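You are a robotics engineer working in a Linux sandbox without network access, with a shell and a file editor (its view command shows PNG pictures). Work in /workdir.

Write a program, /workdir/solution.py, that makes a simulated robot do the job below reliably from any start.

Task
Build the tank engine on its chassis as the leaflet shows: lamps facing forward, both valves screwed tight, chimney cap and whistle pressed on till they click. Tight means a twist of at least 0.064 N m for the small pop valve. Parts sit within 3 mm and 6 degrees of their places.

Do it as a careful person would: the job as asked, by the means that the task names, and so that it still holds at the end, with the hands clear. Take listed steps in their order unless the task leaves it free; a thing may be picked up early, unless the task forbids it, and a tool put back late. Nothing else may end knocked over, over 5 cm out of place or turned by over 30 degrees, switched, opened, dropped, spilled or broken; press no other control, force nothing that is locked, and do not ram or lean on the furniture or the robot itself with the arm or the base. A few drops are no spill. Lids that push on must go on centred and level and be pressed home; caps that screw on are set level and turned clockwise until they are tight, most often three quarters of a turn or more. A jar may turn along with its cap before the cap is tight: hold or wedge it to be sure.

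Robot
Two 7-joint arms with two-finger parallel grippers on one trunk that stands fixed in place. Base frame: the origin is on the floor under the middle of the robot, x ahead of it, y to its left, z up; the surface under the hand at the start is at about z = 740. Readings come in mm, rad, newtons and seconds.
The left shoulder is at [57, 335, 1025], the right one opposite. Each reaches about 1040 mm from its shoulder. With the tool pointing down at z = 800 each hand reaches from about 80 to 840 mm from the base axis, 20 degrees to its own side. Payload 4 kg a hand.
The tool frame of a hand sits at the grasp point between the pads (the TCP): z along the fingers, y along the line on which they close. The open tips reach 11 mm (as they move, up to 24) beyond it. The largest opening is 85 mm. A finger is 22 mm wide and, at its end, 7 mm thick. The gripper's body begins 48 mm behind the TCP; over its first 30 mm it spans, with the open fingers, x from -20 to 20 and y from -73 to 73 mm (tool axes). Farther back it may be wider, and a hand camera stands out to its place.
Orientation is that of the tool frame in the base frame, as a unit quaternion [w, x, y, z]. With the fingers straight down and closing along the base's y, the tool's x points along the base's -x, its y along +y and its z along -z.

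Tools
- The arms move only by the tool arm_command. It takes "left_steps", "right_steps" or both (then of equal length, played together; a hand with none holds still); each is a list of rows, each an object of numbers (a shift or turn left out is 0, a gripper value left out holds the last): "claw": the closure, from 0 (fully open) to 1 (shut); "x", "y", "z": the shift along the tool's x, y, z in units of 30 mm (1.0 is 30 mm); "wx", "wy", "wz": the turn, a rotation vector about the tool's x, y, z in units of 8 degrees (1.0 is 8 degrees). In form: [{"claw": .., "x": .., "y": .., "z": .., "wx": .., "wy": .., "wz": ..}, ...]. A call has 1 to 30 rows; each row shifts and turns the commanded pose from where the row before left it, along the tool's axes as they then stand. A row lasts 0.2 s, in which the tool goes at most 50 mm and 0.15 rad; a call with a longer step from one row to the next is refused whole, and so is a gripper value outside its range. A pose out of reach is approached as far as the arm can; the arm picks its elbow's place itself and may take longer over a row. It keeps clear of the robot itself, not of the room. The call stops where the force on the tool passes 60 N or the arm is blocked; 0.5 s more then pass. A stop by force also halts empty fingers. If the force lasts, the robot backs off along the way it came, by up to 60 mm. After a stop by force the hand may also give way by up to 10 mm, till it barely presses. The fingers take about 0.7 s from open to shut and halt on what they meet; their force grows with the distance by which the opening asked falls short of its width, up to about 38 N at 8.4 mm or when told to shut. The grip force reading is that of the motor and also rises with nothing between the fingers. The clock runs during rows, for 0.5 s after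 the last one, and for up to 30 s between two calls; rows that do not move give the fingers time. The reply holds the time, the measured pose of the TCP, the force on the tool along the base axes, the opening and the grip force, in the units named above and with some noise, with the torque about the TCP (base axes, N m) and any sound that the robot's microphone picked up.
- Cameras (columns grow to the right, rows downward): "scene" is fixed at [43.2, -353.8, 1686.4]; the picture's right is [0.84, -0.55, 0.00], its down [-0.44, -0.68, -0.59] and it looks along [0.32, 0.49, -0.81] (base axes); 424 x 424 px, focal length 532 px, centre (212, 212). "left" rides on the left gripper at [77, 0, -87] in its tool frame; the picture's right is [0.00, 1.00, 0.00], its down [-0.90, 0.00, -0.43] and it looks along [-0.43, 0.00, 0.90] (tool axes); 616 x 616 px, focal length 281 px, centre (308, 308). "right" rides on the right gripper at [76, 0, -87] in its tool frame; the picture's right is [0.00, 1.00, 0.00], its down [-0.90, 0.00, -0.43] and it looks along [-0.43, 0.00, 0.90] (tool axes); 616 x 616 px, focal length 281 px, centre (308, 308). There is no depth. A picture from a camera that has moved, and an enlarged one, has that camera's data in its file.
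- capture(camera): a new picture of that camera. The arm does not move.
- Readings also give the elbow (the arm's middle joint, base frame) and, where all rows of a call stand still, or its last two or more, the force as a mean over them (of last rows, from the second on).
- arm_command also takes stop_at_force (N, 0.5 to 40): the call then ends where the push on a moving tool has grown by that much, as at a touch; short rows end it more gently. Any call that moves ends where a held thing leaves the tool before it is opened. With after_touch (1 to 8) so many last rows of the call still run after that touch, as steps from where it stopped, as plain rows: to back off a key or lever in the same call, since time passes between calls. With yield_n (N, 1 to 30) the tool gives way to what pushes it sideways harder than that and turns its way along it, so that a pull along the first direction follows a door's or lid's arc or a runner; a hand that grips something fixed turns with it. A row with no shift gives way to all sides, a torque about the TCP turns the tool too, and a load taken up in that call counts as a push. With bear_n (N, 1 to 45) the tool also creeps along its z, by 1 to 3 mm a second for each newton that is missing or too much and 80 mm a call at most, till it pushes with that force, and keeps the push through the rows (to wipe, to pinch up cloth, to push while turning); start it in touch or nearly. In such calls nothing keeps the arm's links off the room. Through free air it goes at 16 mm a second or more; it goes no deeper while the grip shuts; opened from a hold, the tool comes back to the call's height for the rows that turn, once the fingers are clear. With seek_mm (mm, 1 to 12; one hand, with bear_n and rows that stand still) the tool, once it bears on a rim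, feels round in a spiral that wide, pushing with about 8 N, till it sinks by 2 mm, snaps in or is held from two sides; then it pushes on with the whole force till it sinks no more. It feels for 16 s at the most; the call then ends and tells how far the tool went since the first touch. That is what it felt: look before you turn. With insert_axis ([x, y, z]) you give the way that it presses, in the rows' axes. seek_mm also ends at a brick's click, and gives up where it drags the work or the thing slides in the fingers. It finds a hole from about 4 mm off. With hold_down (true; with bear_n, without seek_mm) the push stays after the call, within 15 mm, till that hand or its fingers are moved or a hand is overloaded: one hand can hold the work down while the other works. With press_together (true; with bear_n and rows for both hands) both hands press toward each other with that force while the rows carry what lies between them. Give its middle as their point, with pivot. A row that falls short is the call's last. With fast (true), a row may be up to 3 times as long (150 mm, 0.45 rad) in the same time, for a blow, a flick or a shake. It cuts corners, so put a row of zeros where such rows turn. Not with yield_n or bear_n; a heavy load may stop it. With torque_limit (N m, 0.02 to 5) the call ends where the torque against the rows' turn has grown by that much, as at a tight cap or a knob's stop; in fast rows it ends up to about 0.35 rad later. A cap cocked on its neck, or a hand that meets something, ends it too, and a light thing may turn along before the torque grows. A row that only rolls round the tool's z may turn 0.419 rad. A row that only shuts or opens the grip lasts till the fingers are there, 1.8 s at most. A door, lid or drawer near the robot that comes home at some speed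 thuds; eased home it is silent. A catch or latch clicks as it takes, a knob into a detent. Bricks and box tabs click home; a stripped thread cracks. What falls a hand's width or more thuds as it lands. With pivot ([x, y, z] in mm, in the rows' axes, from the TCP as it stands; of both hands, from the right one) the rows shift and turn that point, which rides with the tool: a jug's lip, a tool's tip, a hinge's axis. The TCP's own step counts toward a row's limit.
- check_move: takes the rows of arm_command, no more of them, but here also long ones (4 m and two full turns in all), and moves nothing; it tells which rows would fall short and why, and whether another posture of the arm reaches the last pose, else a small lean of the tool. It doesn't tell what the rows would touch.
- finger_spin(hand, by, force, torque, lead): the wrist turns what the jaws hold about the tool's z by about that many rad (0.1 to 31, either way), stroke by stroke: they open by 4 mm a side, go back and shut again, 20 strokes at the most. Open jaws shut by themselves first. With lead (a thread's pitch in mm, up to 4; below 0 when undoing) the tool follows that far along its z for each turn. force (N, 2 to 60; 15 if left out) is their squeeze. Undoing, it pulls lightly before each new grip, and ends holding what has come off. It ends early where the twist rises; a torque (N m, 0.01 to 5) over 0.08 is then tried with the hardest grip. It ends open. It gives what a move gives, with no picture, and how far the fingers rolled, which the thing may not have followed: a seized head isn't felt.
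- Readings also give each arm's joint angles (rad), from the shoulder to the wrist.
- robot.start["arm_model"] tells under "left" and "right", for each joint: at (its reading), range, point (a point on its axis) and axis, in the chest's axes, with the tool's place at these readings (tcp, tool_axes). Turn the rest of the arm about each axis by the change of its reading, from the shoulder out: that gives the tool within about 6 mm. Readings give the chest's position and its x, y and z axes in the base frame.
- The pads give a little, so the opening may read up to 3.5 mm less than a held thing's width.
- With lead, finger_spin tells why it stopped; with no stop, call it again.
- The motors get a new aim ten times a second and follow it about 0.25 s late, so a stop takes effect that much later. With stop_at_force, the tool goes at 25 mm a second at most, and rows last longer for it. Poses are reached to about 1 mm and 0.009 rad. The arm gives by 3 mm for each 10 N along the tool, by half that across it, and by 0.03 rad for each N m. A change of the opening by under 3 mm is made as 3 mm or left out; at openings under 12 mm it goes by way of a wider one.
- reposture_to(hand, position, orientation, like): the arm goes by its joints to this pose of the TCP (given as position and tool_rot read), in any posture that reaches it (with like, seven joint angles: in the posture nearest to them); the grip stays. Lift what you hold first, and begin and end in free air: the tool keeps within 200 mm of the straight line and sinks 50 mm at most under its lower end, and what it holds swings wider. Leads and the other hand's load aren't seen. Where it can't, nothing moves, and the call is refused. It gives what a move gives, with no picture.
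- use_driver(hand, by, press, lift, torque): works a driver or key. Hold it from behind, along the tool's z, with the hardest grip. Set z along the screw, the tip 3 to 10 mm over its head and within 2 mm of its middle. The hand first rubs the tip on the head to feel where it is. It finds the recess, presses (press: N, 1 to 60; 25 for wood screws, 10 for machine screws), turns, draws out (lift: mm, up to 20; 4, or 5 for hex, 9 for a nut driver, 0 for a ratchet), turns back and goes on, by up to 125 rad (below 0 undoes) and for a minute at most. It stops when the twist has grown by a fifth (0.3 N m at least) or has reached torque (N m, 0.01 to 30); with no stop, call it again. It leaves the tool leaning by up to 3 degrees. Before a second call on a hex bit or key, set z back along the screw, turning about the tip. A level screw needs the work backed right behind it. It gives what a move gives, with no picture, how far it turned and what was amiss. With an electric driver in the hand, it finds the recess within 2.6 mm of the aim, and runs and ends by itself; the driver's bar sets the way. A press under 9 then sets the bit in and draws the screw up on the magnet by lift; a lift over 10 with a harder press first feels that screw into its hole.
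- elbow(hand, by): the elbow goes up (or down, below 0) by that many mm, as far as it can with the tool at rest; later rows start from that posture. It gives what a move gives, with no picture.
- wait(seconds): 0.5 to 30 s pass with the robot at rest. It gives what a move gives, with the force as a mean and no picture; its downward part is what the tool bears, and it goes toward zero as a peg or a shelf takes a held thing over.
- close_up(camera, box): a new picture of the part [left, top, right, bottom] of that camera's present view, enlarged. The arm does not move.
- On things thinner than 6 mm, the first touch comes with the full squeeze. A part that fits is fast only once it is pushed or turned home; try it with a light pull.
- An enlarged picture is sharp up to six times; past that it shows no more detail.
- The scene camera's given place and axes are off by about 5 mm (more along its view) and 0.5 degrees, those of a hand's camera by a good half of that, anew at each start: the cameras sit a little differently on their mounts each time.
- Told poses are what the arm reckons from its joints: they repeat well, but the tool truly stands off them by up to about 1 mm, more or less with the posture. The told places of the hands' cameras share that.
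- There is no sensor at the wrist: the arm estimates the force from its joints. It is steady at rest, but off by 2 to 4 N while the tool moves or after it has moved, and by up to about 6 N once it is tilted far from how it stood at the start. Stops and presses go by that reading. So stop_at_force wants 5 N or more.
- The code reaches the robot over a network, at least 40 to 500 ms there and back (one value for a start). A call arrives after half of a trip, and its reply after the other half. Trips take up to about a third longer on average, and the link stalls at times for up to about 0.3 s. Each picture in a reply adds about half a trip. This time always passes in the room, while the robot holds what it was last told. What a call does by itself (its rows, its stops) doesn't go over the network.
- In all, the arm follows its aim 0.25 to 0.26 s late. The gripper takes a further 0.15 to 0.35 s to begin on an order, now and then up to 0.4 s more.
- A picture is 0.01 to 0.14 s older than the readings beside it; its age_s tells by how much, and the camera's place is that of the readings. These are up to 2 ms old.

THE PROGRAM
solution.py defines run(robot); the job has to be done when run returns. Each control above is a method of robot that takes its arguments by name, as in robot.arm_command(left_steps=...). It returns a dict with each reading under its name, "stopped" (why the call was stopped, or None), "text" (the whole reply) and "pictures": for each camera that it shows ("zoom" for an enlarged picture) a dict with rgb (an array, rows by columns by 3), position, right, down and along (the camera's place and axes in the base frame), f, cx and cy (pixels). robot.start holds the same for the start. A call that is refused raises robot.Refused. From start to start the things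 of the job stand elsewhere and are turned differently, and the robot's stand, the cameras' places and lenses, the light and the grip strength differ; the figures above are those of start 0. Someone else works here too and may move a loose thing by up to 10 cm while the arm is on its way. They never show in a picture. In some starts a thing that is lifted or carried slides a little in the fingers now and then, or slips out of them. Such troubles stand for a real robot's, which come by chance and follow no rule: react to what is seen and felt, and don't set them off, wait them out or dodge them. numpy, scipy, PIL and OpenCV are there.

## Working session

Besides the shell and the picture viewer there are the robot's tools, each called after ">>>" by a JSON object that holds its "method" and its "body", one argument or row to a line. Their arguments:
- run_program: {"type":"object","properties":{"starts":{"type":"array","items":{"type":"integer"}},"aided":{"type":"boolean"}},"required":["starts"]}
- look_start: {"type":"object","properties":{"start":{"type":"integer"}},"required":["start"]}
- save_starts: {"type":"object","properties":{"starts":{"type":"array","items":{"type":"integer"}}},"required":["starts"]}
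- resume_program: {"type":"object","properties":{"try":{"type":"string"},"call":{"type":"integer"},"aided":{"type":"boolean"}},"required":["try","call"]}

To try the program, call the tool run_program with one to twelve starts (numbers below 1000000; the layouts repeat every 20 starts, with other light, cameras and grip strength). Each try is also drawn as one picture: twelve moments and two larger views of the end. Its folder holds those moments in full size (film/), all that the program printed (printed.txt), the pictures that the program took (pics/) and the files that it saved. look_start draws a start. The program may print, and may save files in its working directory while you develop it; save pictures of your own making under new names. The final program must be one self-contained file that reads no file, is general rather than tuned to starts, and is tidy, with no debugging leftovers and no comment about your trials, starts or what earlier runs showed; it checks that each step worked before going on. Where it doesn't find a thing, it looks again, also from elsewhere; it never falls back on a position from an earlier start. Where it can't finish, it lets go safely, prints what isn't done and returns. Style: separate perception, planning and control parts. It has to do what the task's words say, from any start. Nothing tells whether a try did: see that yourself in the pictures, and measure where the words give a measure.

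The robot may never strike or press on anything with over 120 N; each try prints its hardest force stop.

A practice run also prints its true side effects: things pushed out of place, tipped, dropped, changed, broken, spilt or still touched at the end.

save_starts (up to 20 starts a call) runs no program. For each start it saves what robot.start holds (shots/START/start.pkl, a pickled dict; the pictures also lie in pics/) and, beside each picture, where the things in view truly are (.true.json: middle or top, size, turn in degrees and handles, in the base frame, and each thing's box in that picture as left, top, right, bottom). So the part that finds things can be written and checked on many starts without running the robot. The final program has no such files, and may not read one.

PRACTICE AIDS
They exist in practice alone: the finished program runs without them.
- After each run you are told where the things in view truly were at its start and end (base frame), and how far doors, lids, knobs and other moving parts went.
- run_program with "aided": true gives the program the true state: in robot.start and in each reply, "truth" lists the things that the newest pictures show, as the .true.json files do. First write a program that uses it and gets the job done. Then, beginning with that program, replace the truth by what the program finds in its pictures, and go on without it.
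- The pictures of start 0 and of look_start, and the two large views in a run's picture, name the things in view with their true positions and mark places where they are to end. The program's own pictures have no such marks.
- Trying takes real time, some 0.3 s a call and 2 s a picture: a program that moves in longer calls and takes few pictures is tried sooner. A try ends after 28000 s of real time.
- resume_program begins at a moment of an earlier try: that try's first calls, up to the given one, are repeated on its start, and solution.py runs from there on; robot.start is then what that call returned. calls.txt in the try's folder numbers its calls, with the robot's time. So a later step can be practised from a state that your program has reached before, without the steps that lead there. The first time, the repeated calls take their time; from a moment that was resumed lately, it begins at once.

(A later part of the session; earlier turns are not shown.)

```bash
cd /workdir && cat src/a_geometry.py src/b_kit.py
```

```text
"""Builds the tank engine on its chassis, in the order of the leaflet.

Lengths are in mm and angles in degrees unless noted. A pose is a 4 x 4 matrix.
The file has five parts: geometry, the kit, perception, planning, and control with the job itself.
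"""
import contextlib
import itertools
import math
from collections import Counter, namedtuple
from dataclasses import dataclass
from functools import cached_property, lru_cache

import cv2
import numpy as np
from scipy.spatial import ConvexHull, cKDTree
from scipy.spatial.transform import Rotation

# ======================================================================================
# Geometry
# ======================================================================================

X, Y, Z = np.eye(3)


def unit(v):
    v = np.asarray(v, float)
    return v / np.maximum(np.linalg.norm(v, axis=-1, keepdims=True), 1e-12)


def batches(count, size):
    """Slices that take a long array piece by piece, to spare memory."""
    return [slice(first, first + size) for first in range(0, count, size)]


def pose(rotation=None, position=(0, 0, 0)):
    T = np.eye(4)
    if rotation is not None:
        T[:3, :3] = rotation
    T[:3, 3] = position
    return T


def shift(x=0.0, y=0.0, z=0.0):
    return pose(position=(x, y, z))


def turn(axis, degrees):
    return pose(Rotation.from_rotvec(unit(axis) * math.radians(degrees)).as_matrix())


def inverse(T):
    return pose(T[:3, :3].T, -T[:3, :3].T @ T[:3, 3])


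def apply(T, points):
    return np.asarray(points, float) @ T[:3, :3].T + T[:3, 3]


def rotation_vector(R):
    return Rotation.from_matrix(R).as_rotvec()


def angle_between(a, b):
    return math.degrees(math.acos(float(np.clip(unit(a) @ unit(b), -1, 1))))


def yaw_of(T):
    return math.degrees(math.atan2(T[1, 0] - T[0, 1], T[0, 0] + T[1, 1]))


def swing(a, b):
    """The shortest turn that takes direction a to direction b."""
    axis = np.cross(unit(a), unit(b))
    if np.linalg.norm(axis) < 1e-9:
        axis = np.cross(a, X if abs(unit(a)[0]) < 0.9 else Y)
    return turn(axis, angle_between(a, b))


def nudged(T, step):
    """T shifted by step[:3] and turned about its own origin by step[3:] (rad), in the outer axes."""
    return pose(Rotation.from_rotvec(step[3:]).as_matrix() @ T[:3, :3], T[:3, 3] + step[:3])


def difference(T, T0):
    """The step for which nudged(T0, step) is T."""
    return np.concatenate([T[:3, 3] - T0[:3, 3], rotation_vector(T[:3, :3] @ T0[:3, :3].T)])


Loft = namedtuple('Loft', 'rings colours')


def loft(rings, colour, closed=True):
    """A skin over rings of points, each anticlockwise about the way from the first to the last."""
    rings = [np.asarray(ring, float) for ring in rings]
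    colours = list(colour) if isinstance(colour, (list, tuple)) else [colour] * (len(rings) - 1)
    if closed:
        rings = [rings[0] * 0 + rings[0].mean(0)] + rings + [rings[-1] * 0 + rings[-1].mean(0)]
        colours = colours[:1] + colours + colours[-1:]
    return Loft(np.array(rings), colours)


def moved(T, skin):
    return Loft(apply(T, skin.rings), skin.colours)


def lathe(profile, colour, sides=24):
    """A turned shape about z; the profile lists (radius, height) from the foot outward and up."""
    a = np.arange(sides) * 2 * np.pi / sides
    rings = [np.stack([r * np.cos(a), r * np.sin(a), 0 * a + z], 1) for r, z in profile]
    return loft(rings, colour, closed=False)


def rod(radius, z0, z1, colour, sides=24):
    return lathe([(0, z0), (radius, z0), (radius, z1), (0, z1)], colour, sides)


def rectangle(half_x, half_y, z, radius=0.0):
    ring = []
    for quarter, (sx, sy) in enumerate([(1, 1), (-1, 1), (-1, -1), (1, -1)]):
        for a in np.radians(90 * quarter + np.array([0, 45, 90] if radius else [0])):
            ring.append([sx * (half_x - radius) + radius * np.cos(a), sy * (half_y - radius) + radius * np.sin(a), z])
    return np.array(ring)


def block(half_x, half_y, z0, z1, colour, x=0.0, y=0.0, radius=0.0, socket=0.0):
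    """A box; with a radius its upper and upright edges are rounded, and it may be hollow from below for some depth."""
    rings = [rectangle(half_x - 3, half_y - 3, z, radius / 100) for z in (z0 + socket, z0) if socket]
    rings += [rectangle(half_x, half_y, z0, radius), rectangle(half_x, half_y, z1 - radius, radius)]
    if radius:
        for inset, drop in [(0.293 * radius, 0.293 * radius), (0.99 * radius, 0)]:
            rings.append(rectangle(half_x - inset, half_y - inset, z1 - drop, radius - inset))
    return moved(shift(x, y), loft(rings, colour))


class Mesh:
    """Faces and edges of a set of lofts."""

    def __init__(self, *skins):
        quads, colours, ends, sides, count = [], [], [], [], 0
        for rings, band_colours in skins:
            bands, n = len(rings) - 1, rings.shape[1]
            following = np.roll(rings, -1, 1)
            quads.append(np.stack([rings[:-1], following[:-1], following[1:], rings[1:]], 2).reshape(-1, 4, 3))
            colours.append(np.repeat(band_colours, n))
            face = count + np.arange(bands * n).reshape(bands, n)
            ends.append(np.stack([rings[1:-1], following[1:-1]], 2).reshape(-1, 2, 3))
            sides.append(np.stack([face[:-1], face[1:]], 2).reshape(-1, 2))
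            ends.append(np.stack([rings[:-1], rings[1:]], 2).reshape(-1, 2, 3))
            sides.append(np.stack([np.roll(face, 1, 1), face], 2).reshape(-1, 2))
            count += bands * n
        self.quads, self.colours = np.concatenate(quads), np.concatenate(colours)
        self.ends, self.sides = np.concatenate(ends), np.concatenate(sides)
        cross = np.cross(self.quads[:, 2] - self.quads[:, 0], self.quads[:, 3] - self.quads[:, 1])
        self.normals, self.areas = unit(cross), np.linalg.norm(cross, axis=1) / 2
        self.offsets = (self.normals * self.quads[:, 0]).sum(1)
        first, second = self.sides.T
        self.sharp = ((self.normals[first] * self.normals[second]).sum(1) < math.cos(math.radians(33))) \
            | (self.colours[first] != self.colours[second])
        self.corners = np.unique(self.quads.reshape(-1, 3).round(3), axis=0)
        self.low, self.high = self.corners.min(0), self.corners.max(0)
        self.middle = (self.low + self.high) / 2
        self.radius = float(np.linalg.norm(self.corners - self.middle, axis=1).max())

    def facing(self, eye):
        return self.normals @ eye > self.offsets

    def cast(self, eye, rays):
        """For rays from the eye, in the mesh's frame: how many ray lengths to the first face, and which it is."""
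        reach, face = np.full(len(rays), np.inf), np.full(len(rays), -1)
        to_middle = self.middle - eye
        near = np.flatnonzero(np.linalg.norm(np.cross(unit(rays), to_middle), axis=1) <= self.radius)
        if not len(near):
            return reach, face
        front = np.flatnonzero(self.facing(eye))
        corners = self.quads[front] - eye
        walls = np.cross(corners, np.roll(corners, -1, 1)).astype(np.float32)
        for batch in batches(len(near), 4000):
            directions = rays[near[batch]].astype(np.float32)
            inside = np.ones((len(directions), len(front)), bool)
            for k in range(4):
                inside &= directions @ walls[:, k].T <= 0
            i, j = np.nonzero(inside)
            i, j = near[batch][i], front[j]
            t = (self.offsets[j] - self.normals[j] @ eye) / np.minimum((self.normals[j] * rays[i]).sum(1), -1e-12)
            order = np.argsort(-t)
            reach[i[order]], face[i[order]] = t[order], j[order]
        return reach, face

    @lru_cache(maxsize=None)
    def surface(self, spacing):
        """Points spread over the faces, about so far apart, with the face that each lies on."""
        points, faces = [], []
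        for index, (a, b, c, d) in enumerate(self.quads):
            across = max(np.linalg.norm(b - a), np.linalg.norm(c - d))
            along = max(np.linalg.norm(d - a), np.linalg.norm(c - b))
            u, v = np.meshgrid(*[np.linspace(0.02, 0.98, int(length / spacing * 1.5) + 2) for length in (across, along)])
            u, v = u.reshape(-1, 1), v.reshape(-1, 1)
            points.append((a * (1 - u) + b * u) * (1 - v) + (d * (1 - u) + c * u) * v)
            faces.append(np.full(len(u), index))
        points, faces = np.concatenate(points), np.concatenate(faces)
        outermost = np.argsort(-np.linalg.norm(points - self.middle, axis=1))
        keep = outermost[np.unique(np.floor(points[outermost] / spacing), axis=0, return_index=True)[1]]
        return points[keep], faces[keep]


# ======================================================================================
# The kit and the hand
# ======================================================================================

WOOD, TABLE, GREEN, BLACK, BRASS, COPPER, WHITE, RED, GREY, STEEL, BEECH, BROWN, PAPER, ROUGH = range(14)  # ROUGH: no clean edges
ALONG_X = turn(Y, 90)
BOARD_TOP, TABLE_TOP, FOOTPLATE = 749.0, 739.0, 73.0

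# Two opposite faces that the fingers can hold: the axis between them, their distance, and the
# middle and half size of the patch that the pads may touch. The penalty ranks the choices.
Pinch = namedtuple('Pinch', 'axis width middle half penalty', defaults=[0.0])


@dataclass(frozen=True, eq=False)
class Kind:
    """A sort of part. Its frame has the origin in the middle of its foot and x toward the engine's front."""
    name: str
    mesh: Mesh
    pinches: tuple = ()
    folds: int = 1          # how often it repeats in a turn about z; 0 for a round part
    count: int = 1
    standing: bool = True   # whether it can stand upright on a flat surface


def chassis_mesh():
    def pad(x, y, half_x, half_y):
        rings = [rectangle(half_x - inset, half_y - inset, z) for inset, z in [(3.5, FOOTPLATE), (3.5, 76), (5.3, 80)]]
        return moved(shift(x, y), loft(rings + [rectangle(0, 0, 80)], [BLACK, GREY, WHITE], closed=False))

    pads = [pad(-145, 0, 22, 54), pad(-93, 0, 28, 54), pad(-42, 0, 20, 26), pad(84, 0, 9, 16), pad(126, 0, 22, 22)]
    for side in (-1, 1):
        pads += [pad(0, 42 * side, 62, 13), pad(116, 44 * side, 12, 9), pad(162, 42 * side, 7, 7)]
    buffers = [block(8, 7, 53, 67, ROUGH, x, y) for x in (-178, 178) for y in (-34, 34)]
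    return Mesh(block(170.7, 55.9, 70, FOOTPLATE, BLACK), block(170, 53, 9, 70, ROUGH), block(186.5, 62, 0, 9, BROWN),
                *buffers, *pads)


def boiler_mesh():
    profile, colours = [(0, -81.5)], []
    for band in (-80, -43, 1.4, 46.2, 80):
        profile += [(27.1, band - 1.6), (27.1, band + 1.6)]
        colours += [GREEN, BRASS]
    barrel = moved(shift(z=46) @ ALONG_X, lathe(profile + [(0, 81.5)], colours + [GREEN], 32))
    bush = lathe([(7.8, 70), (7.8, 82), (4.6, 82), (4.0, 81), (4.0, 74), (0, 74)], [COPPER] * 3 + [ROUGH] * 2)
    core = lathe([(17, 66), (17, 74), (9.9, 74), (9.9, 88), (7.8, 92), (0, 92)], [GREEN] * 2 + [COPPER] * 3)
    return Mesh(barrel, block(20, 26, 0, 42, GREEN, x=-61.5, socket=8), block(9, 16, 0, 26, BLACK, x=64.5, socket=8),
                moved(shift(-62.5), bush), moved(shift(-22.5), bush), moved(shift(26), core))


def smokebox_mesh():
    drum = lathe([(0, -24), (29, -24), (29, 23), (25.5, 23), (24.5, 24), (0, 28)], [BLACK] * 3 + [STEEL] * 2, 32)
    dart = lathe([(1.8, 26), (1.8, 33), (0, 33)], STEEL, 12)
    peg = lathe([(13, 70), (13, 76), (6, 76), (6, 83.6), (4.6, 86), (0, 86)], [BLACK] * 2 + [STEEL] * 3)
    return Mesh(block(22, 22, 0, 30, BLACK, socket=8), *[moved(shift(z=46) @ ALONG_X, skin) for skin in (drum, dart)], peg)


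def walls(half_x, half_y, height, floor):
    """A box with an open top, and without a floor if that is at zero."""
    profile = [(3, 8)] * (floor > 0) + [(3, 0), (0, 0), (0, height), (3, height), (3, floor)]
    return loft([rectangle(half_x - inset, half_y - inset, z) for inset, z in profile], GREEN, closed=floor > 0)


def cab_mesh():
    ring = lathe([(11, 28), (11, 28.6), (8.5, 28.6), (8.5, 28)], BRASS)
    pane = rectangle(14.7, 16.5, 0, 4)
    window = loft([pane * 0 + 50.9 * Z, pane + 50.9 * Z, pane + 54.1 * Z, pane * 0 + 54.1 * Z], [ROUGH, GREEN, ROUGH], closed=False)
    return Mesh(walls(28, 54, 88, 0), *[moved(turn(Z, a) @ shift(0, y, 70) @ ALONG_X, ring) for a in (0, 180) for y in (-36, 36)],
                *[moved(shift(z=62.5) @ turn(X, a), window) for a in (90, -90)])


def roof_mesh():
    arc = [(y, 18.9 - 9.2 * (y / 57) ** 2) for y in np.linspace(-57, 57, 9)]
    shell = loft([[(30, y, 8), (-30, y, 8), (-30, y, z), (30, y, z)] for y, z in arc], GREY)
    spigot = lathe([(6.6, 18), (6.6, 19.9), (2.45, 19.9), (2.45, 26.9), (1.85, 27.7), (0, 27.7)], BRASS)
    return Mesh(shell, block(24.5, 50.5, 0, 8, ROUGH), block(12, 11, 17, 29, GREY, x=-10), moved(shift(20), spigot))


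def lamp_mesh():
    knob = lathe([(2.7, 18.7), (2.7, 21), (4.5, 21.5), (2.5, 22.7), (0, 23.1)], BLACK, 12)
    lens = lathe([(5.5, 7), (5.5, 9), (4.3, 9), (2.6, 9.9), (0, 10.3)], [BRASS] * 2 + [RED] * 2)
    return Mesh(block(7.1, 7.1, 0.8, 18.7, WHITE, radius=1, socket=8), knob, moved(shift(z=11.2) @ ALONG_X, lens))


def turned_pinch(radius, z0, z1, penalty=0.0):
    return Pinch(1, 2 * radius, (0, 0, (z0 + z1) / 2), (0, 0, (z1 - z0) / 2), penalty)


def box_pinches(half_x, half_y, z0, z1, x=0.0, penalties=(0, 0, 12)):
    half = np.array([half_x, half_y, (z1 - z0) / 2])
    return tuple(Pinch(axis, 2 * half[axis], (x, 0, (z0 + z1) / 2), tuple(half), penalties[axis])
                 for axis in range(3) if half[axis] < 38 and penalties[axis] is not None)


def end_pinch(length, radius):
    return Pinch(2, length, (0, 0, length / 2), (radius, radius, 0), 14)


BOARD = Kind('board', Mesh(block(165, 400, 0, 9.98, WOOD), block(10, 55, 9.98, BOARD_TOP - TABLE_TOP, PAPER, x=-151)))
CARD = Kind('leaflet', Mesh(moved(turn(Y, 30) @ shift(1), block(1, 211, 0, 301, PAPER))))
CHASSIS = Kind('chassis', chassis_mesh())
RACK = Kind('rack', Mesh(block(42.6, 13.1, 0, 10, BEECH), *[moved(shift(x), lathe([(4.7, 10.02), (0, 10.02)], BROWN))
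                                                           for x in (-22.5, 22.5)]), folds=2)
TANK = Kind('side tank', Mesh(block(62, 12.8, 0, 40, GREEN, radius=1.2, socket=8),
                              moved(shift(44), lathe([(6, 40), (6, 44.5), (4.8, 47), (0, 47)], BRASS))),
            box_pinches(62, 13, 0, 40, penalties=(None, 0, 12)), count=2)
BOILER = Kind('boiler', boiler_mesh(), (Pinch(1, 54, (-5, 0, 46), (22, 0, 0)), Pinch(0, 20, (26, 0, 82), (0, 0, 6), 25)))
SMOKEBOX = Kind('smokebox', smokebox_mesh(), (Pinch(1, 58, (0, 0, 46), (22, 0, 0)), Pinch(0, 50, (1, 0, 46), (0, 15, 15), 12)))
VALVE = Kind('valve', Mesh(lathe([(0, 0), (3, 0), (3.7, 0.7), (3.7, 8)], BRASS), rod(8.15, 8, 20.05, BRASS, 6),
                           lathe([(5.45, 20.05), (4.45, 23.15), (5.45, 29.05), (1.1, 29.05), (1.1, 33.05), (0, 33.05)], BRASS)),
             (turned_pinch(8.1, 8, 20), end_pinch(33, 1)), folds=0, count=2, standing=False)
LID = Kind('filler lid', Mesh(lathe([(0, 8), (6.5, 8), (6.5, 0), (8.95, 0), (8.95, 10), (7, 11.2), (3.5, 11.8), (0, 12)], BRASS)),
           (turned_pinch(9, 0, 10), end_pinch(12, 6)), folds=0, count=2)
DOME = Kind('dome cover', Mesh(lathe([(0, 19), (10.5, 19), (10.5, 0), (17.05, 0), (17.05, 0.8), (14.45, 5.5), (14.45, 19.8),
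                                      (13.7, 23.6), (11.7, 27), (8.5, 29.8), (4.5, 31.5), (0, 32.1)], BRASS)),
            (turned_pinch(14.5, 5, 20),), folds=0)
CHIMNEY = Kind('chimney', Mesh(lathe([(0, 11), (6.5, 11), (6.5, 0), (13.05, 0), (13.05, 0.4), (10.05, 5.3), (10.05, 29.9), (7, 29.9),
                                      (7, 34.8), (6, 36), (4.95, 36), (4.95, 24), (0, 24)], [ROUGH] * 2 + [BLACK] * 8 + [ROUGH] * 2)),
               (turned_pinch(10, 5, 30), end_pinch(36, 5)), folds=0)
CAP = Kind('chimney cap', Mesh(lathe([(7.2, 0), (10.15, 0), (10.15, 5.8), (12.55, 8.5), (10.05, 10.45), (10.05, 12.25), (7.2, 12.25),
                                      (7.2, 0)], COPPER)),
           (turned_pinch(12.5, 5, 11), end_pinch(12, 9)), folds=0)
BUNKER = Kind('bunker', Mesh(walls(22, 54, 50, 43)), box_pinches(22, 54, 0, 50), folds=2)
COAL = Kind('coal', Mesh(block(18.4, 50.4, 0, 6, BLACK), block(10, 35, 6, 19, ROUGH)),
            box_pinches(10, 35, 6, 19, penalties=(0, 10, None)) + box_pinches(18.4, 50.4, 0, 6, penalties=(10, None, None)), folds=2)
CAB = Kind('cab', cab_mesh(), box_pinches(28, 54, 0, 88), folds=2)
ROOF = Kind('roof', roof_mesh(), box_pinches(12, 11, 19, 29, -10, (4, 0, None)) + box_pinches(30, 40, 8, 15, 0, (6, None, None)))
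WHISTLE = Kind('whistle', Mesh(lathe([(0, 7), (2.75, 7), (2.75, 0), (6.45, 0), (6.45, 7.05), (3.5, 7.05), (3.5, 10), (6.1, 10),
                                      (6.1, 21.05), (3.55, 23.65), (1.5, 23.65), (1.5, 26.05), (0, 26.05)], [ROUGH] * 2 + [BRASS] * 10)),
               (turned_pinch(6.3, 1, 21), end_pinch(26, 1.5)), folds=0)
LAMP = Kind('lamp', lamp_mesh(), box_pinches(7, 7, 0, 19, penalties=(None, 0, None)) + (Pinch(0, 16, (1, 0, 11), (0, 5, 5), 8),), count=2)
SANDBOX = Kind('sandbox', Mesh(block(12.1, 9.1, 0.6, 18.7, GREEN, radius=1.2, socket=8),
                               lathe([(5, 18.7), (5, 21.5), (4.5, 22), (0, 22)], BRASS)),
               box_pinches(12, 9, 0, 19, penalties=(0, 0, None)), folds=2, count=2)
LOOSE_KINDS = (BOILER, CAB, BUNKER, TANK, SMOKEBOX, ROOF, COAL, RACK, CHIMNEY, DOME, SANDBOX, CAP, LAMP, VALVE, WHISTLE, LID)

# A place on the engine: what goes there, on which earlier place, where on it, over what depth the two engage, how the part
# is made fast, how far short of home the fingers may have to let it go, and how far forward it keeps to pass its neighbour.
Seat = namedtuple('Seat', 'name kind on at depth joint drop berth', defaults=['loose', 0.0, 0.0])
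CROWNS = {CAP: 10.5, WHISTLE: 21.3}     # the heights at which the fingertips bear on the parts that click
LEAFLET = (
    Seat('left side tank', TANK, 'chassis', (0, 42, FOOTPLATE), 7),
    Seat('right side tank', TANK, 'chassis', (0, -42, FOOTPLATE), 7),
    Seat('boiler', BOILER, 'chassis', (19.5, 0, FOOTPLATE), 7, drop=5.0),
    Seat('smokebox', SMOKEBOX, 'chassis', (126, 0, FOOTPLATE), 7, berth=3.0),
    Seat('rear valve', VALVE, 'boiler', (-62.5, 0, 74), 8, 'screw', 4.2),
    Seat('front valve', VALVE, 'boiler', (-22.5, 0, 74), 8, 'screw', 4.2),
    Seat('left filler lid', LID, 'left side tank', (44, 0, 40), 7),
    Seat('right filler lid', LID, 'right side tank', (44, 0, 40), 7),
    Seat('dome cover', DOME, 'boiler', (26, 0, 74), 18),
    Seat('chimney', CHIMNEY, 'smokebox', (0, 0, 76), 10),
    Seat('chimney cap', CAP, 'chimney', (0, 0, 30), 6, 'click'),
    Seat('bunker', BUNKER, 'chassis', (-145, 0, FOOTPLATE), 7),
    Seat('coal', COAL, 'bunker', (0, 0, 43), 7),
    Seat('cab', CAB, 'chassis', (-93, 0, FOOTPLATE), 7),
    Seat('roof', ROOF, 'cab', (0, 0, 80), 8),
    Seat('whistle', WHISTLE, 'roof', (20, 0, 19.9), 8, 'click'),
    Seat('left lamp', LAMP, 'chassis', (162, 42, FOOTPLATE), 7),
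    Seat('right lamp', LAMP, 'chassis', (162, -42, FOOTPLATE), 7),
    Seat('left sandbox', SANDBOX, 'chassis', (116, 44, FOOTPLATE), 7),
    Seat('right sandbox', SANDBOX, 'chassis', (116, -44, FOOTPLATE), 7),
)

FULL_GAP = 85.0
VALVE_FLATS = 14.1
DOWN = pose(np.diag([-1.0, 1.0, -1.0]))


def finger_tip(gap):
    """How far the fingers reach beyond the TCP at this opening."""
    return math.sqrt(57.5 ** 2 - (gap / 2 - 5.7) ** 2) - 33


@lru_cache(maxsize=None)
def hand_pieces(inner, outer):
    """The hand as six-sided convex pieces in the tool frame, its fingers swept from one opening to the other."""
    def piece(*sections):
        return loft([[(x1, y1, z), (x0, y1, z), (x0, y0, z), (x1, y0, z)] for z, x0, x1, y0, y1 in sections], BLACK)

    a, b, tip, high = inner / 2, outer / 2, max(finger_tip(inner), finger_tip(outer)), finger_tip(outer)
    finger = [piece((high - 38, -11, 11, a, b + 7.5), (tip, -11, 11, a, b + 7.5)),
              piece((high - 45, -13.5, 13.5, a + 1, b + 31), (high - 3, -7.5, 7.5, a + 6, b + 13.5)),
              piece((-80, -19.5, 19.5, 6, 72), (tip - 39, -19.5, 19.5, a + 0.5, b + 30))]
    body = [piece((-80, -38, 38, -42, 42), (-50, -21, 21, -17, 17)), piece((-360, -47, 47, -47, 47), (-80, -38, 38, -44, 44)),
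            piece((-112, -62, -30, -22, 22), (-68, -62, -30, -22, 22)), piece((-180, 30, 88, -47, 47), (-143, 30, 88, -47, 47))]
    camera = piece((-125, 40, 103, -17, 17), (-78, 60, 96, -17, 17))
    return finger + [moved(turn(Z, 180), skin) for skin in finger] + body + [camera]


@lru_cache(maxsize=None)
def finger_mesh(gap):
    """The part of the hand that its own camera sees."""
    return Mesh(*hand_pieces(gap, gap)[:8])


@dataclass(eq=False)
class Thing:
    kind: Kind
    pose: np.ndarray
    seat: Seat = None       # where on the engine it has been put
    fast: bool = False      # whether it has been seen or felt to be home there
    lost: bool = False      # whether it has failed to show at this pose
    stopovers: int = 0      # how often it has been set down on its way
    presses: int = 0        # how often it has been pressed down to its seat
    fallen: bool = False    # whether it may have tumbled since it was laid out

    @property
    def middle(self):
        return apply(self.pose, self.kind.mesh.middle)

    @property
    def body(self):
        return self.kind.mesh, self.pose
```

```bash
cd /workdir && cat src/c1_edges.py
```

```text
# ======================================================================================
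# Perception
# ======================================================================================

class View:
    """A picture with its camera. `mount` is the measured correction to the camera's told place.

    `tints` collects the colour of the board's wood in the pictures of one camera.
    """

    def __init__(self, picture, mount=None, blockers=(), tints=None):
        self.tints = [] if tints is None else tints
        self.rgb = np.ascontiguousarray(picture['rgb'][..., :3])
        self.f, self.centre = float(picture['f']), np.array([picture['cx'], picture['cy']], float)
        axes = np.array([picture['right'], picture['down'], picture['along']], float).T
        self.told = pose(Rotation.from_matrix(axes).as_matrix(), picture['position'])
        self.blockers = list(blockers)
        self.size = np.array(self.rgb.shape[1::-1])
        self.set_mount(np.eye(4) if mount is None else mount)

    def set_mount(self, mount):
        self.mount, self.pose = mount, self.told @ mount
        self.eye, self.axes = self.pose[:3, 3], self.pose[:3, :3]

    def project(self, points):
        """Pixels and depths of points."""
        local = (np.asarray(points, float) - self.eye) @ self.axes
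        depth = np.maximum(local[..., 2], 1.0)
        return self.centre + self.f * local[..., :2] / depth[..., None], depth

    def rays(self, pixels):
        flat = (np.asarray(pixels, float) - self.centre) / self.f
        return np.concatenate([flat, np.ones(flat.shape[:-1] + (1,))], -1) @ self.axes.T

    def on_level(self, pixels, z):
        rays = self.rays(pixels)
        return self.eye + rays * ((z - self.eye[2]) / np.minimum(rays[..., 2], -1e-3))[..., None]

    def within(self, pixels, margin=2):
        return ((pixels > margin) & (pixels < self.size - margin)).all(-1)

    def cast(self, mesh, T, rays):
        return mesh.cast(apply(inverse(T), self.eye), rays @ T[:3, :3])

    def hidden(self, points, others, slack=1.0):
        """Which points lie behind the fingers or behind one of the other (mesh, pose) pairs."""
        rays = points - self.eye
        limit = 1 - slack / np.linalg.norm(rays, axis=1)
        hidden = np.zeros(len(points), bool)
        for mesh, T in itertools.chain(self.blockers, others):
            hidden |= self.cast(mesh, T, rays)[0] < limit
        return hidden

    @lru_cache(maxsize=16)
    def smoothed(self, level):
        """The logarithm of the colours, blurred over 2 ** (level / 2) pixels."""
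        return cv2.GaussianBlur(np.log(self.rgb.astype(np.float32) + 25), (0, 0), 2 ** (level / 2))


def sample(image, pixels):
    """Image values at an (n, m, 2) array of pixel positions."""
    grid = (pixels - 0.5).astype(np.float32)
    return cv2.remap(image, grid[..., 0], grid[..., 1], cv2.INTER_LINEAR, borderMode=cv2.BORDER_REPLICATE)


Edges = namedtuple('Edges', 'view points pixels normals scale outline edge along offsets strengths')


def expected_edges(view, mesh, T, others=(), count=260):
    """Points on the edges of a mesh that the view should show, with their image normals."""
    eye = apply(inverse(T), view.eye)
    first, second = mesh.facing(eye)[mesh.sides].T
    rough = (mesh.colours[mesh.sides] == ROUGH).T
    shown = np.flatnonzero(((first != second) | (first & second & mesh.sharp)) & ~(rough[0] & rough[1]))
    ends, depths = view.project(apply(T, mesh.ends[shown]))
    lengths = np.linalg.norm(ends[:, 1] - ends[:, 0], axis=1) * (depths.min(1) > 20)
    total = np.concatenate([[0], np.cumsum(np.minimum(lengths, 2000))])
    marks = np.arange(0.5, min(count * 8, total[-1] / 2)) * max(total[-1] / (count * 8), 2)
    index = np.minimum(np.searchsorted(total, marks) - 1, len(shown) - 1)
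    along = (marks - total[index]) / np.maximum(total[index + 1] - total[index], 1e-9)
    edge = shown[index]
    points = mesh.ends[edge, 0] + along[:, None] * (mesh.ends[edge, 1] - mesh.ends[edge, 0])
    pixels, depths = view.project(apply(T, points))
    keep = np.flatnonzero(view.within(pixels, 4))
    keep = keep[::max(1, round(len(keep) / (2 * count)))]
    if len(keep):
        keep = keep[~view.hidden(apply(T, points[keep]), [(mesh, T)], 0.4)]
    if len(keep):
        keep = keep[~view.hidden(apply(T, points[keep]), others, 2.0)]
    tangents = unit(ends[index[keep], 1] - ends[index[keep], 0])
    normals = np.stack([tangents[:, 1], -tangents[:, 0]], 1)
    outline = (first != second)[edge[keep]]
    return Edges(view, points[keep], pixels[keep], normals, view.f / depths[keep], outline, edge[keep], along[keep],
                 None, None)


def measured_edges(edges, reach):
    """Looks to both sides of each expected point, `reach` mm far, for the three best changes of colour."""
    step = max(reach * float(np.median(edges.scale)) / 12, 0.6)
    ticks = np.arange(-14, 15) * step
    line = edges.pixels[:, None] + ticks[None, :, None] * edges.normals[:, None]
    tangents = edges.normals[:, None, ::-1] * [-1, 1]
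    image = edges.view.smoothed(round(2 * math.log2(max(0.7, 0.7 * step))))
    profile = sum(sample(image, line + tangents * k * max(step, 1.5)) for k in (-1, 0, 1)) / 3
    change = profile[:, 2:] - profile[:, :-2]
    grey = change.mean(2, keepdims=True)
    slope = np.linalg.norm(grey + 2 * (change - grey), axis=2)
    before, here, after = slope[:, :-2], slope[:, 1:-1], slope[:, 2:]
    peaks = np.where((here > before) & (here >= after), here, 0)
    offsets = ticks[2:-2] + step * 0.5 * (before - after) / np.minimum(before - 2 * here + after, -1e-6)
    best = np.argsort(-peaks, 1)[:, :3]
    peaks, offsets = np.take_along_axis(peaks, best, 1), np.take_along_axis(offsets, best, 1)
    strengths = peaks ** 2 / (peaks ** 2 + 0.08 ** 2) * np.sqrt(peaks / np.maximum(peaks[:, :1], 1e-6))
    return edges._replace(offsets=np.where(peaks > 0, offsets, 1e3), strengths=strengths)


def edge_errors(edges, T, spread):
    """How far each point is from the edge that it is taken to belong to (mm), with weight and gradient."""
    view, points = edges.view, apply(T, edges.points)
    pixels, depths = view.project(points)
    gone = ((pixels - edges.pixels) * edges.normals).sum(1)
    errors = (edges.offsets - gone[:, None]) / edges.scale[:, None]
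    spread = np.maximum(spread, 0.7 / edges.scale)[:, None]
    odds = edges.strengths * np.exp(-0.5 * np.minimum((errors / spread) ** 2, 50))
    shares = odds / (odds.sum(1, keepdims=True) + 0.2)
    weights = shares.sum(1)
    lean = ((pixels - view.centre) * edges.normals).sum(1) / view.f
    gradient = np.column_stack([edges.normals, -lean]) @ view.axes.T * (view.f / depths / edges.scale)[:, None]
    support = odds.max(1)
    return (shares * errors).sum(1) / np.maximum(weights, 1e-9), weights, gradient, points, support


Fit = namedtuple('Fit', 'pose support shown')


def looseness(T, shifts, turns, axes=np.eye(3), pivot=None):
    """The information matrix of a pose that is known to so many mm along, and degrees about, the given axes."""
    lever = np.zeros(3) if pivot is None else pivot - T[:3, 3]
    change = np.block([[axes.T, axes.T @ np.cross(np.eye(3), lever).T], [np.zeros((3, 3)), axes.T]])
    sigmas = np.concatenate([np.broadcast_to(shifts, 3), np.radians(np.broadcast_to(turns, 3))])
    return change.T @ np.diag(sigmas ** -2.0) @ change


def fit(mesh, start, views, known, others=(), reaches=(4, 2, 1), mount=None):
    """The pose near `start` at which the edges of a mesh lie on those in the views.

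    `known` tells how well the start is known. With `mount`, the camera's mount is found as well and
    set in the views. The result tells what share of the edges was found, and on how many points.
    """
    T, supports = start, []
    for reach in reaches:
        expected = [expected_edges(view, mesh, T, others) for view in views]
        found = [measured_edges(edges, reach) for edges in expected if len(edges.points) >= 8]
        for spread in np.geomspace(0.6 * reach, 0.22 * reach, 5):
            normal, right, supports = np.zeros((12, 12)), np.zeros(12), []
            normal[:6, :6], right[:6] = known, -known @ difference(T, start)
            normal[6:, 6:] = looseness(np.eye(4), (3, 3, 6), 0.4) * (1e12 if mount is None else 1)
            right[6:] = 0 if mount is None else -normal[6:, 6:] @ difference(mount, np.eye(4))
            for edges in found:
                errors, weights, gradient, points, support = edge_errors(edges, T, spread)
                axes = edges.view.told[:3, :3]
                slopes = np.hstack([gradient, np.cross(points - T[:3, 3], gradient),
                                    -gradient @ axes, -np.cross(points - edges.view.eye, gradient) @ axes])
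                weights = weights * 40 / max(len(errors), 150) / np.maximum(max(0.3, spread), 0.7 / edges.scale) ** 2
                normal += slopes.T @ (slopes * weights[:, None])
                right += slopes.T @ (weights * errors)
                supports.append(support)
            step = np.linalg.solve(normal, right)
            T = nudged(T, step[:6])
            if mount is not None:
                mount = nudged(mount, step[6:])
                for view in views:
                    view.set_mount(mount)
    supports = np.concatenate(supports + [[]])
    return Fit(T, float(supports.sum() / max(len(supports), 1)), len(supports))
```

```bash
cd /workdir && cat src/c2_search.py
```

```text
# The range of each material in brightness, red over green and green over blue: logarithms, against the board's wood.
# Further lines for a material cover its highlights and its sides, which mirror the wood.
NEUTRAL = (-0.19, -0.05), (-0.36, -0.17)
PALETTE = [
    (WOOD, (-0.85, 0.25), (-0.05, 0.06), (-0.10, 0.10)),
    (TABLE, (-0.30, 0.25), *NEUTRAL),
    (GREEN, (-2.2, 0.3), (-1.5, -0.2), (-0.2, 0.6)),
    (GREEN, (-1.3, -0.25), (-0.2, 0.02), (0.18, 0.42)),
    (BLACK, (-3.0, -0.4), (-0.18, 0.0), (-0.36, -0.08)),
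    (BLACK, (-3.0, -1.25), (-0.1, 0.06), (-0.2, 0.03)),
    (BRASS, (-1.3, 0.6), (0.0, 0.33), (0.24, 1.3)),
    (BRASS, (-0.2, 0.6), (-0.06, 0.1), (0.24, 1.3)),
    (BRASS, (0.28, 0.9), (-0.14, 0.1), (-0.2, 0.3)),
    (COPPER, (-1.5, 0.3), (0.2, 0.8), (-0.05, 0.5)),
    (WHITE, (-0.15, 0.8), *NEUTRAL),
    (WHITE, (-0.75, 0.0), (-0.08, 0.06), (-0.17, 0.05)),
    (RED, (-2.2, -0.3), (0.5, 1.8), (-0.3, 0.4)),
    (GREY, (-1.1, -0.2), *NEUTRAL),
    (STEEL, (-0.9, 0.9), (-0.19, 0.0), (-0.36, -0.1)),
    (BEECH, (-1.3, 0.05), (0.09, 0.25), (-0.03, 0.22)),
    (BROWN, (-2.0, -0.55), (0.04, 0.3), (-0.17, 0.1)),
    (PAPER, (0.0, 0.8), (-0.15, -0.02), (-0.3, -0.12)),
    (ROUGH, (-3.0, -0.4), (-0.2, 0.3), (-0.36, 0.1)),
]
SOFTNESS = (0.12, 0.04, 0.07)


def likeness(rgb, wood_at, tints):
    """For each material, how well each pixel fits it, from 0 to 1. Colours count against the wood seen in a mask, or before."""
    red, green, blue = np.log(rgb.astype(np.float32) + 12).transpose(2, 0, 1)
    features = green, red - green, green - blue
    warm = wood_at & (abs(features[1] - 0.13) < 0.09) & (abs(features[2] - 0.29) < 0.16) & (green > 4.4)
    if warm.mean() > 0.1:
        wood = [np.median(f[warm]) for f in features]
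        tints.append(wood)
    else:
        wood = np.median(tints, 0) if tints else (5.15, 0.13, 0.29)
    layers = np.zeros((ROUGH + 1,) + green.shape, np.float32)
    for material, *ranges in PALETTE:
        match = 1
        for values, middle, (low, high), soft in zip(features, wood, ranges, SOFTNESS):
            beyond = abs(values - np.float32(middle + (low + high) / 2)) - (high - low) / 2
            match = match * np.clip(1 - beyond / soft, 0, 1)
        layers[material] = np.maximum(layers[material], match)
    return layers


class Evidence:
    """The colours of a view, at half its size, beside what the things known so far would show there."""

    def __init__(self, view, things):
        self.view, self.size = view, view.size // 2
        self.rays = view.rays(np.moveaxis(np.indices(self.size[::-1])[::-1], 0, -1).reshape(-1, 2) * 2 + 1.0)
        self.depth = (TABLE_TOP - view.eye[2]) / np.minimum(self.rays[:, 2], -1e-3)
        self.shown = np.full(len(self.rays), TABLE)
        self.open = np.ones(len(self.rays), bool)
        for mesh, T in view.blockers:
            self.open &= view.cast(mesh, T, self.rays)[1] < 0
        self.things, self.explained = [], None
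        self.add(*things)
        wood_at = (self.shown == WOOD) if (self.shown == WOOD).any() else self.open & (self.shown == TABLE)
        small = cv2.resize(view.rgb, tuple(self.size), interpolation=cv2.INTER_AREA)
        self.layers = likeness(small, wood_at.reshape(self.size[::-1]), view.tints).reshape(ROUGH + 1, -1)

    def add(self, *things):
        self.things += things
        for mesh, T in (thing.body for thing in things):
            reach, face = self.view.cast(mesh, T, self.rays)
            nearer = reach < self.depth
            self.depth[nearer], self.shown[nearer], self.explained = reach[nearer], mesh.colours[face[nearer]], None

    def locate(self, points):
        """The index of each point's pixel, and whether the point is in sight."""
        pixels, depths = self.view.project(points)
        cells = np.clip(pixels / 2, 0, self.size - 1).astype(np.int32)
        index = cells[..., 1] * self.size[0] + cells[..., 0]
        return index, self.view.within(pixels, 0) & self.open[index] & (depths < self.depth[index] + 4)

    def gains(self, points, materials):
        """How much better its material fits each point's pixel than what is known to be there; and whether it is in sight."""
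        if self.explained is None:
            self.explained = np.zeros(len(self.rays), np.float32)
            for material in np.unique(self.shown):
                near = cv2.dilate((self.shown == material).astype(np.uint8).reshape(self.size[::-1]), np.ones((3, 3), np.uint8))
                self.explained = np.maximum(self.explained, self.layers[material] * near.ravel())
        index, seen = self.locate(points)
        return (self.layers[materials, index] - self.explained[index]) * seen, seen

    def match(self, kind, T):
        """For a part that is known to be there: how many of its points show in their colour, and how many are in sight."""
        shape, middle = template(kind), apply(T, kind.mesh.middle)
        index, seen = self.locate(middle + shape.points @ T[:3, :3].T)
        weights = seen * np.maximum(shape.normals @ (unit(self.view.eye - middle) @ T[:3, :3]), 0)
        return np.array([self.layers[shape.materials, index] @ weights, weights.sum()])


Template = namedtuple('Template', 'points normals materials hull area')
COMPASS = np.array([[math.cos(a), math.sin(a)] for a in np.arange(10) * np.pi / 5])


@lru_cache(maxsize=None)
def template(kind):
    """Points on a part, about its middle, in random order. They favour what is seen from all round, and rare materials."""
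    mesh, random, hits = kind.mesh, np.random.default_rng(0), []
    ways = unit(random.normal(size=(60, 3)))
    for way in ways:
        eye = mesh.middle + 20 * mesh.radius * way
        aims = random.uniform(-1, 1, (300, 2)) @ swing(Z, way)[:3, :2].T * mesh.radius + mesh.middle
        reach, face = mesh.cast(eye, aims - eye)
        hits.append(np.column_stack([eye + (aims - eye)[face >= 0] * reach[face >= 0, None] - mesh.middle, face[face >= 0]]))
    hits = np.concatenate(hits)
    materials = mesh.colours[hits[:, 3].astype(int)]
    odds = np.bincount(materials)[materials] ** -0.4
    chosen = hits[random.choice(len(hits), 600, replace=False, p=odds / odds.sum())]
    points, faces = chosen[:, :3], chosen[:, 3].astype(int)
    hull = mesh.corners[np.unique((mesh.corners @ np.concatenate([ways[:20], -ways[:20]]).T).argmax(0))] - mesh.middle
    return Template(points, mesh.normals[faces], mesh.colours[faces], hull, 16 * mesh.radius ** 2 * len(hits) / (60 * 300))


def halo(kind, turns, middles, item):
    """For parts in many poses: on what share of a line round their outline their main material shows in a view."""
    shape = template(kind)
    hull = middles[:, None] + shape.hull @ turns.transpose(0, 2, 1)
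    outermost = (item.view.project(hull)[0] @ COMPASS.T).argmax(1)
    ring = np.take_along_axis(hull, outermost[..., None], 1) + (4 + 0.08 * kind.mesh.radius) * COMPASS @ item.view.axes[:, :2].T
    steps = np.roll(ring, 1, 1) - ring
    lengths = np.linalg.norm(steps @ item.view.axes[:, :2], axis=2)
    shown = sum(np.maximum(item.gains(ring + t * steps, np.bincount(shape.materials).argmax())[0], 0) for t in (0.25, 0.75)) / 2
    return (shown * lengths).sum(1) / lengths.sum(1)


def colour_scores(kind, turns, middles, evidence, count, strict=1.0):
    """For parts in many poses: the area (mm2) in a view that their colours explain anew, and that as a share of it all.

    The same colours just outside a part's outline count against it, as far as the score is strict.
    """
    points, normals, materials = (values[:count] for values in template(kind)[:3])
    total, weight, views = np.zeros((3, len(turns)))
    for item in evidence:
        pixels, depths = item.view.project(middles)
        near = np.flatnonzero(item.view.within(pixels, -0.5 * kind.mesh.radius * item.view.f / depths[:, None]))
        facing = np.maximum(np.einsum('ni,nij->nj', unit(item.view.eye - middles[near]), turns[near]) @ normals.T, 0)
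        gains, seen = item.gains(middles[near, None] + points @ turns[near].transpose(0, 2, 1), materials)
        gains, seen = (gains * facing).sum(1), (seen * facing).sum(1)
        hopeful = near[gains > 0]
        total[near] += gains
        total[hopeful] -= 0.7 * strict * halo(kind, turns[hopeful], middles[hopeful], item) * seen[gains > 0]
        weight[near] += seen
        views[near] += seen / np.maximum(facing.sum(1), 1e-6)
    return total / np.maximum(views, 1) * template(kind).area / len(points), total / np.maximum(weight, 0.1 * len(points))


@lru_cache(maxsize=None)
def rests(kind):
    """The turns in which a part can lie on a level surface. The one in which it is laid out comes first."""
    sides = [turn(axis, 90) for axis in {0: [Y], 1: [Y, -Y, X, -X], 2: [Y, X]}[kind.folds]]
    ends = [np.eye(4), turn(X, 180)] * kind.standing
    return np.array(sides + ends if kind is WHISTLE else ends + sides)[:, :3, :3]


def apart(kind, turns, middles, other_turn, other_middle):
    """Roughly how far the ends of parts in these poses are from those of another."""
    sideways = [np.linalg.norm(turns[..., 0] - sign * other_turn[:, 0], axis=-1) for sign in (1, -1)]
    spun = {0: 0, 1: sideways[0], 2: np.minimum(*sideways)}[kind.folds]
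    swung = np.linalg.norm(turns[..., 2] - other_turn[:, 2], axis=-1)
    return np.linalg.norm(middles - other_middle, axis=-1) + 0.7 * kind.mesh.radius * np.maximum(swung, spun)


def square(spot, half):
    return np.array([spot[0] - half, spot[1] - half, spot[0] + half, spot[1] + half])


def colour_candidates(kind, evidence, scene, zone, tumbled, effort):
    """The poses in a zone (x0, y0, x1, y1) that the colours speak most for, by rounds of random trials near the best.

    A part that has tumbled may lie in any way and on top of other things.
    """
    random, mesh, shape = np.random.default_rng(effort), kind.mesh, template(kind)
    feet = np.concatenate([shape.points[:30], shape.hull])
    terrain = scene.heights().at if tumbled else scene.ground

    def random_turns(n):
        lying = rests(kind)[random.integers(len(rests(kind)) if tumbled else 1, size=n)]
        level = Rotation.from_rotvec(random.uniform(0, 2 * np.pi, (n, 1)) * Z).as_matrix() @ lying
        return np.where(random.random((n, 1, 1)) < 0.4 * tumbled, Rotation.random(n, random).as_matrix(), level)

    n = effort * int(np.clip((zone[2] - zone[0]) * (zone[3] - zone[1]) / (3 if tumbled else 0.7 * min(mesh.radius, 30)), 3000, 32000))
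    turns = random_turns(n)
    middles = np.column_stack([random.uniform(zone[:2], zone[2:], (n, 2)), random.choice([0.0, 2000.0], n)])
    for spread, keep in [(0.5, 40), (0.35, 30), (0.22, 22), (0.13, 16), (0.08, 12), (0.04, 10), (0, 3 + kind.count + 2 * tumbled)]:
        scores, count = np.zeros(len(turns)), 36 if len(turns) == n else 100 if spread > 0.15 else 220
        for batch in batches(len(turns), 2000):
            reach = feet @ turns[batch].transpose(0, 2, 1)
            low, high = ((level(reach + middles[batch, None]) - reach[..., 2]).max(1) for level in (scene.ground, terrain))
            middles[batch, 2] = np.clip(middles[batch, 2], low, np.maximum(low, high))
            scores[batch] = colour_scores(kind, turns[batch], middles[batch], evidence, count, 1 - 1.7 * spread)[0]
        scores[((middles[:, :2] < zone[:2]) | (middles[:, :2] > zone[2:])).any(1)] = 0
        if not tumbled:
            tilt = np.degrees(np.arccos(np.clip(turns[:, 2] @ rests(kind)[0, 2], -1, 1)))
            scores[tilt > np.where(abs(scene.inset(middles)) < mesh.radius, min(35, 700 / mesh.radius), 0.1)] = 0
        best = []
        while len(best) < keep * (1 + effort) / 2 and scores.max() > 0.01 * shape.area:
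            best.append(scores.argmax())
            scores[apart(kind, turns, middles, turns[best[-1]], middles[best[-1]]) < 0.55 * mesh.radius] = 0
            scores[np.linalg.norm(middles - middles[best[-1]], axis=1) < mesh.radius] *= 0.93 if tumbled else 0.75
        if not spread or not best:
            return [pose(turns[i], middles[i] - turns[i] @ mesh.middle) for i in best]
        parents = np.repeat(best, 50)
        noise = random.normal(size=(len(parents), 6)) * spread * random.random((len(parents), 1))
        noise[:, 3:5] *= random.random((len(parents), 1)) < 0.35
        noise[:, 5] += np.pi / 2 * random.integers(4, size=len(parents)) * (random.random(len(parents)) < 0.15)
        noise[::50] = 0
        middles = middles[parents] + noise[:, :3] * min(mesh.radius, 60)
        turns = Rotation.from_rotvec(noise[:, 3:] * [1.5, 1.5, 1]).as_matrix() @ turns[parents]
        fresh = (random.random(len(parents)) < spread) & (np.arange(len(parents)) % 50 > 0)
        turns[fresh] = random_turns(len(parents))[fresh]


def footing(kind, T):
    """The height of the surface on which a part would rest in this pose."""
    if kind is VALVE:
        return T[2, 3] - VALVE_FLATS / 2
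    return T[2, 3] if T[2, 2] > 0.999 else apply(T, kind.mesh.corners)[:, 2].min()


def levelled(kind, T, scene, tolerance=4.0):
    """The pose of a part that lies flat on the board or on the table within so many degrees of T, or None."""
    ups = rests(kind)[:, 2]
    up = ups[np.argmax(ups @ T[2, :3])]
    if kind.folds == 0 and abs(up[2]) < 0.5:
        up = unit(T[2, :3] * [1, 1, 0])
        if kind is VALVE:
            up = apply(turn(Z, 60 * round(math.degrees(math.atan2(up[1], up[0])) / 60)), X)
    middle = apply(T, kind.mesh.middle)
    result = shift(*middle) @ swing(T[:3, :3] @ up, Z) @ shift(*-middle) @ T
    rise = scene.ground(middle) - footing(kind, result)
    flat = abs(T[2, :3] @ up) > math.cos(math.radians(tolerance)) or kind is VALVE and abs(T[2, 2]) < math.sin(math.radians(tolerance))
    return shift(z=rise) @ result if flat and abs(rise) < 3 + 0.15 * tolerance else None


def with_symmetry(kind, T, known):
    """Adds that a round part's turn about its own axis is of no concern."""
    return known + looseness(T, 1e3, (1e3, 1e3, 0.1), T[:3, :3]) if kind.folds == 0 and kind is not VALVE else known


def lying_loose(kind, T, slack, level):
    """How well a part's pose is known if it may be so many mm off, and if it lies level on the ground or not."""
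    rise, tilt = (0.4, 0.3) if level else (0.6 * slack, 2 * slack)
    return with_symmetry(kind, T, looseness(T, (slack, slack, rise), (tilt, tilt, 3 * slack), pivot=apply(T, kind.mesh.middle)))


Sighting = namedtuple('Sighting', 'thing support gain merit')


def sighted(kind, T, evidence, scene, rough=True):
    """A candidate, rough or already within a few mm, fitted to the edges and judged by them and by its colours."""
    middle, radius = apply(T, kind.mesh.middle), kind.mesh.radius
    near = sorted(evidence, key=lambda item: np.linalg.norm(item.view.project(middle)[0] - item.view.size / 2))[:4]
    views = [item.view for item in near if item.view.within(item.view.project(middle)[0], -radius)]
    others = [thing.body for thing in evidence[0].things if np.linalg.norm(thing.middle - middle) < thing.kind.mesh.radius + radius + 50]
    reaches = (9, 5, 3, 1.8) if rough and radius > 40 else (4, 2.5, 1.5) if rough else (2.5, 1.5)
    flat, found = levelled(kind, T, scene, 16), []
    if flat is not None:
        found.append(fit(kind.mesh, flat, views, lying_loose(kind, flat, reaches[0], True), others, reaches))
    if flat is None or found[0].support < 0.55 and scene.inset(middle) < radius:
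        free = fit(kind.mesh, T, views, lying_loose(kind, T, reaches[0], False), others, reaches[:1] + reaches)
        if flat is None or levelled(kind, free.pose, scene) is None:
            found.append(free._replace(support=0.93 * free.support))
    best = max(found, key=lambda result: result.support)
    gain = float(colour_scores(kind, best.pose[None, :3, :3], apply(best.pose, kind.mesh.middle)[None], near, 1000)[1][0])
    support = best.support * min(1, best.shown / 60)
    return Sighting(Thing(kind, best.pose), support, gain, support + 0.5 * gain)


def presence(kind, found, evidence):
    """How surely a known part shows as it was fitted, by its edges and its colours."""
    matched, seen = sum(item.match(kind, found.pose) for item in evidence)
    return found.support + 0.5 * matched / max(seen, 1)


def look_alikes(kind, T, tumbled):
    """The same part turned about its middle in the ways that leave its outline much as it is."""
    size, middle, result = kind.mesh.high - kind.mesh.low, kind.mesh.middle, []
    for R in Rotation.create_group('O').as_matrix():
        other = T @ shift(*middle) @ pose(R) @ shift(*-middle)
        same = [apart(kind, U[:3, :3], middle, other[:3, :3], middle) < 1 for U in [T] + result]
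        stays = other[2, :3] @ T[2, :3] > 0.9 if kind.folds else max(abs(T[2, 2]), abs(other[2, 2])) < 0.75
        if not any(same) and (abs(abs(R) @ size - size) < 0.3 * size).all() and (tumbled or stays):
            result.append(other)
    return result


def overlap(first, second):
    """Whether two things would take up the same room: a good share of the smaller lies deep under the skin of the larger."""
    small, large = sorted((first, second), key=lambda thing: thing.kind.mesh.radius)
    mesh = small.kind.mesh
    if np.linalg.norm(small.middle - large.middle) > mesh.radius + large.kind.mesh.radius:
        return False
    inner = apply(inverse(large.pose) @ small.pose, mesh.middle + 0.7 * template(small.kind).points[:60])
    skin, faces = large.kind.mesh.surface(3.0)
    nearest = np.linalg.norm(inner[:, None] - skin, axis=2).argmin(1)
    return (((inner - skin[nearest]) * large.kind.mesh.normals[faces[nearest]]).sum(1) < 0.5).mean() > 0.35


def best_reading(sighting, evidence, scene, tumbled, margin=0.0):
    """A sighting, or one of its look-alikes if that is better by a margin."""
    kind = sighting.thing.kind
    rivals = [sighted(kind, T, evidence, scene) for T in look_alikes(kind, sighting.thing.pose, tumbled)]
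    return max([sighting] + rivals, key=lambda rival: rival.merit + margin * (rival is sighting))


def nearby(thing, evidence, scene):
    """Sightings of a thing round the spot where it was. A long one that has been pushed lengthwise still half shows at that spot."""
    zone = square(thing.middle, 25 + thing.kind.mesh.radius)
    found = [sighted(thing.kind, T, evidence, scene) for T in colour_candidates(thing.kind, evidence, scene, zone, False, 1)]
    return [sighting for sighting in found if not any(overlap(sighting.thing, other) for other in scene.known(scene.board, scene.chassis, thing))]


def find_things(scene, views, wanted, zone, tumbled=False, bar=0.78):
    """Looks for the wanted kinds, the large ones first, and notes in the scene those that it is sure of.

    Gives the leads to the rest: the sightings that fell short, the best first.
    """
    evidence, wanted = [Evidence(view, scene.known()) for view in views], list(wanted)
    leads = []
    for effort in (1, 3) if views else ():
        leads = []
        for kind in sorted(set(wanted), key=lambda kind: (-template(kind).area, kind.name)):
            candidates = [thing.pose for thing in scene.things if thing.kind is kind and thing.lost]
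            for anyhow in {False, tumbled}:
                candidates += colour_candidates(kind, evidence, scene, zone, anyhow, effort)
            for sighting in sorted((sighted(kind, T, evidence, scene) for T in candidates), key=lambda sighting: -sighting.merit):
                if kind not in wanted or any(overlap(sighting.thing, other) for other in scene.known(scene.board, scene.chassis)):
                    continue
                if sighting.merit > bar - 0.25:
                    sighting = best_reading(sighting, evidence, scene, tumbled)
                if sighting.merit > bar:
                    wanted.remove(kind)
                    scene.note(sighting.thing)
                    for item in evidence:
                        item.add(sighting.thing)
                else:
                    leads.append(sighting)
    return sorted((lead for lead in leads if lead.thing.kind in wanted and lead.merit > 0.4), key=lambda lead: -lead.merit)


def fit_sheet(kind, T, views, others):
    return fit(kind.mesh, T, views, looseness(T, (8, 8, 0.2), (0.02, 0.02, 1.5)), others, (18, 11, 7, 4))


def find_sheet(kind, views, others, near, span):
    """The board or the leaflet, within a span of a spot: first where its material ends all round its outline, then by its edges."""
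    evidence, face = [Evidence(view, []) for view in views], np.argmax(kind.mesh.normals[:, 2] * kind.mesh.areas)
    material, corners = {BOARD: (WOOD, rectangle(*BOARD.mesh.high)), CARD: (PAPER, kind.mesh.quads[face])}[kind]
    sides = list(zip(corners, np.roll(corners, 1, 0)))
    outline = np.concatenate([np.linspace(a, b, 25) for a, b in sides])
    outward = np.repeat([unit((a + b) / 2 - corners.mean(0)) for a, b in sides], 25, 0)
    origins = np.stack(np.meshgrid(*[np.arange(-half, half + 1, 11) for half in span], [0]), -1).reshape(-1, 1, 3) + [*near, TABLE_TOP]
    trials = []
    for yaw in np.arange(-20, 21, 2):
        scores = 0
        for item in evidence:
            (inner, inner_seen), (outer, outer_seen) = (item.locate(apply(turn(Z, yaw), outline + margin * outward) + origins)
                                                        for margin in (-8, 11))
            scores += (item.layers[material, inner] * (1 - item.layers[material, outer]) * inner_seen * outer_seen).sum(1)
        trials.append((scores.max(), shift(*origins[scores.argmax(), 0]) @ turn(Z, yaw)))
    T = max(trials, key=lambda trial: trial[0])[1]
    found = fit_sheet(kind, T, views, others)
    return Thing(kind, found.pose) if found.support > 0.3 else None
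```

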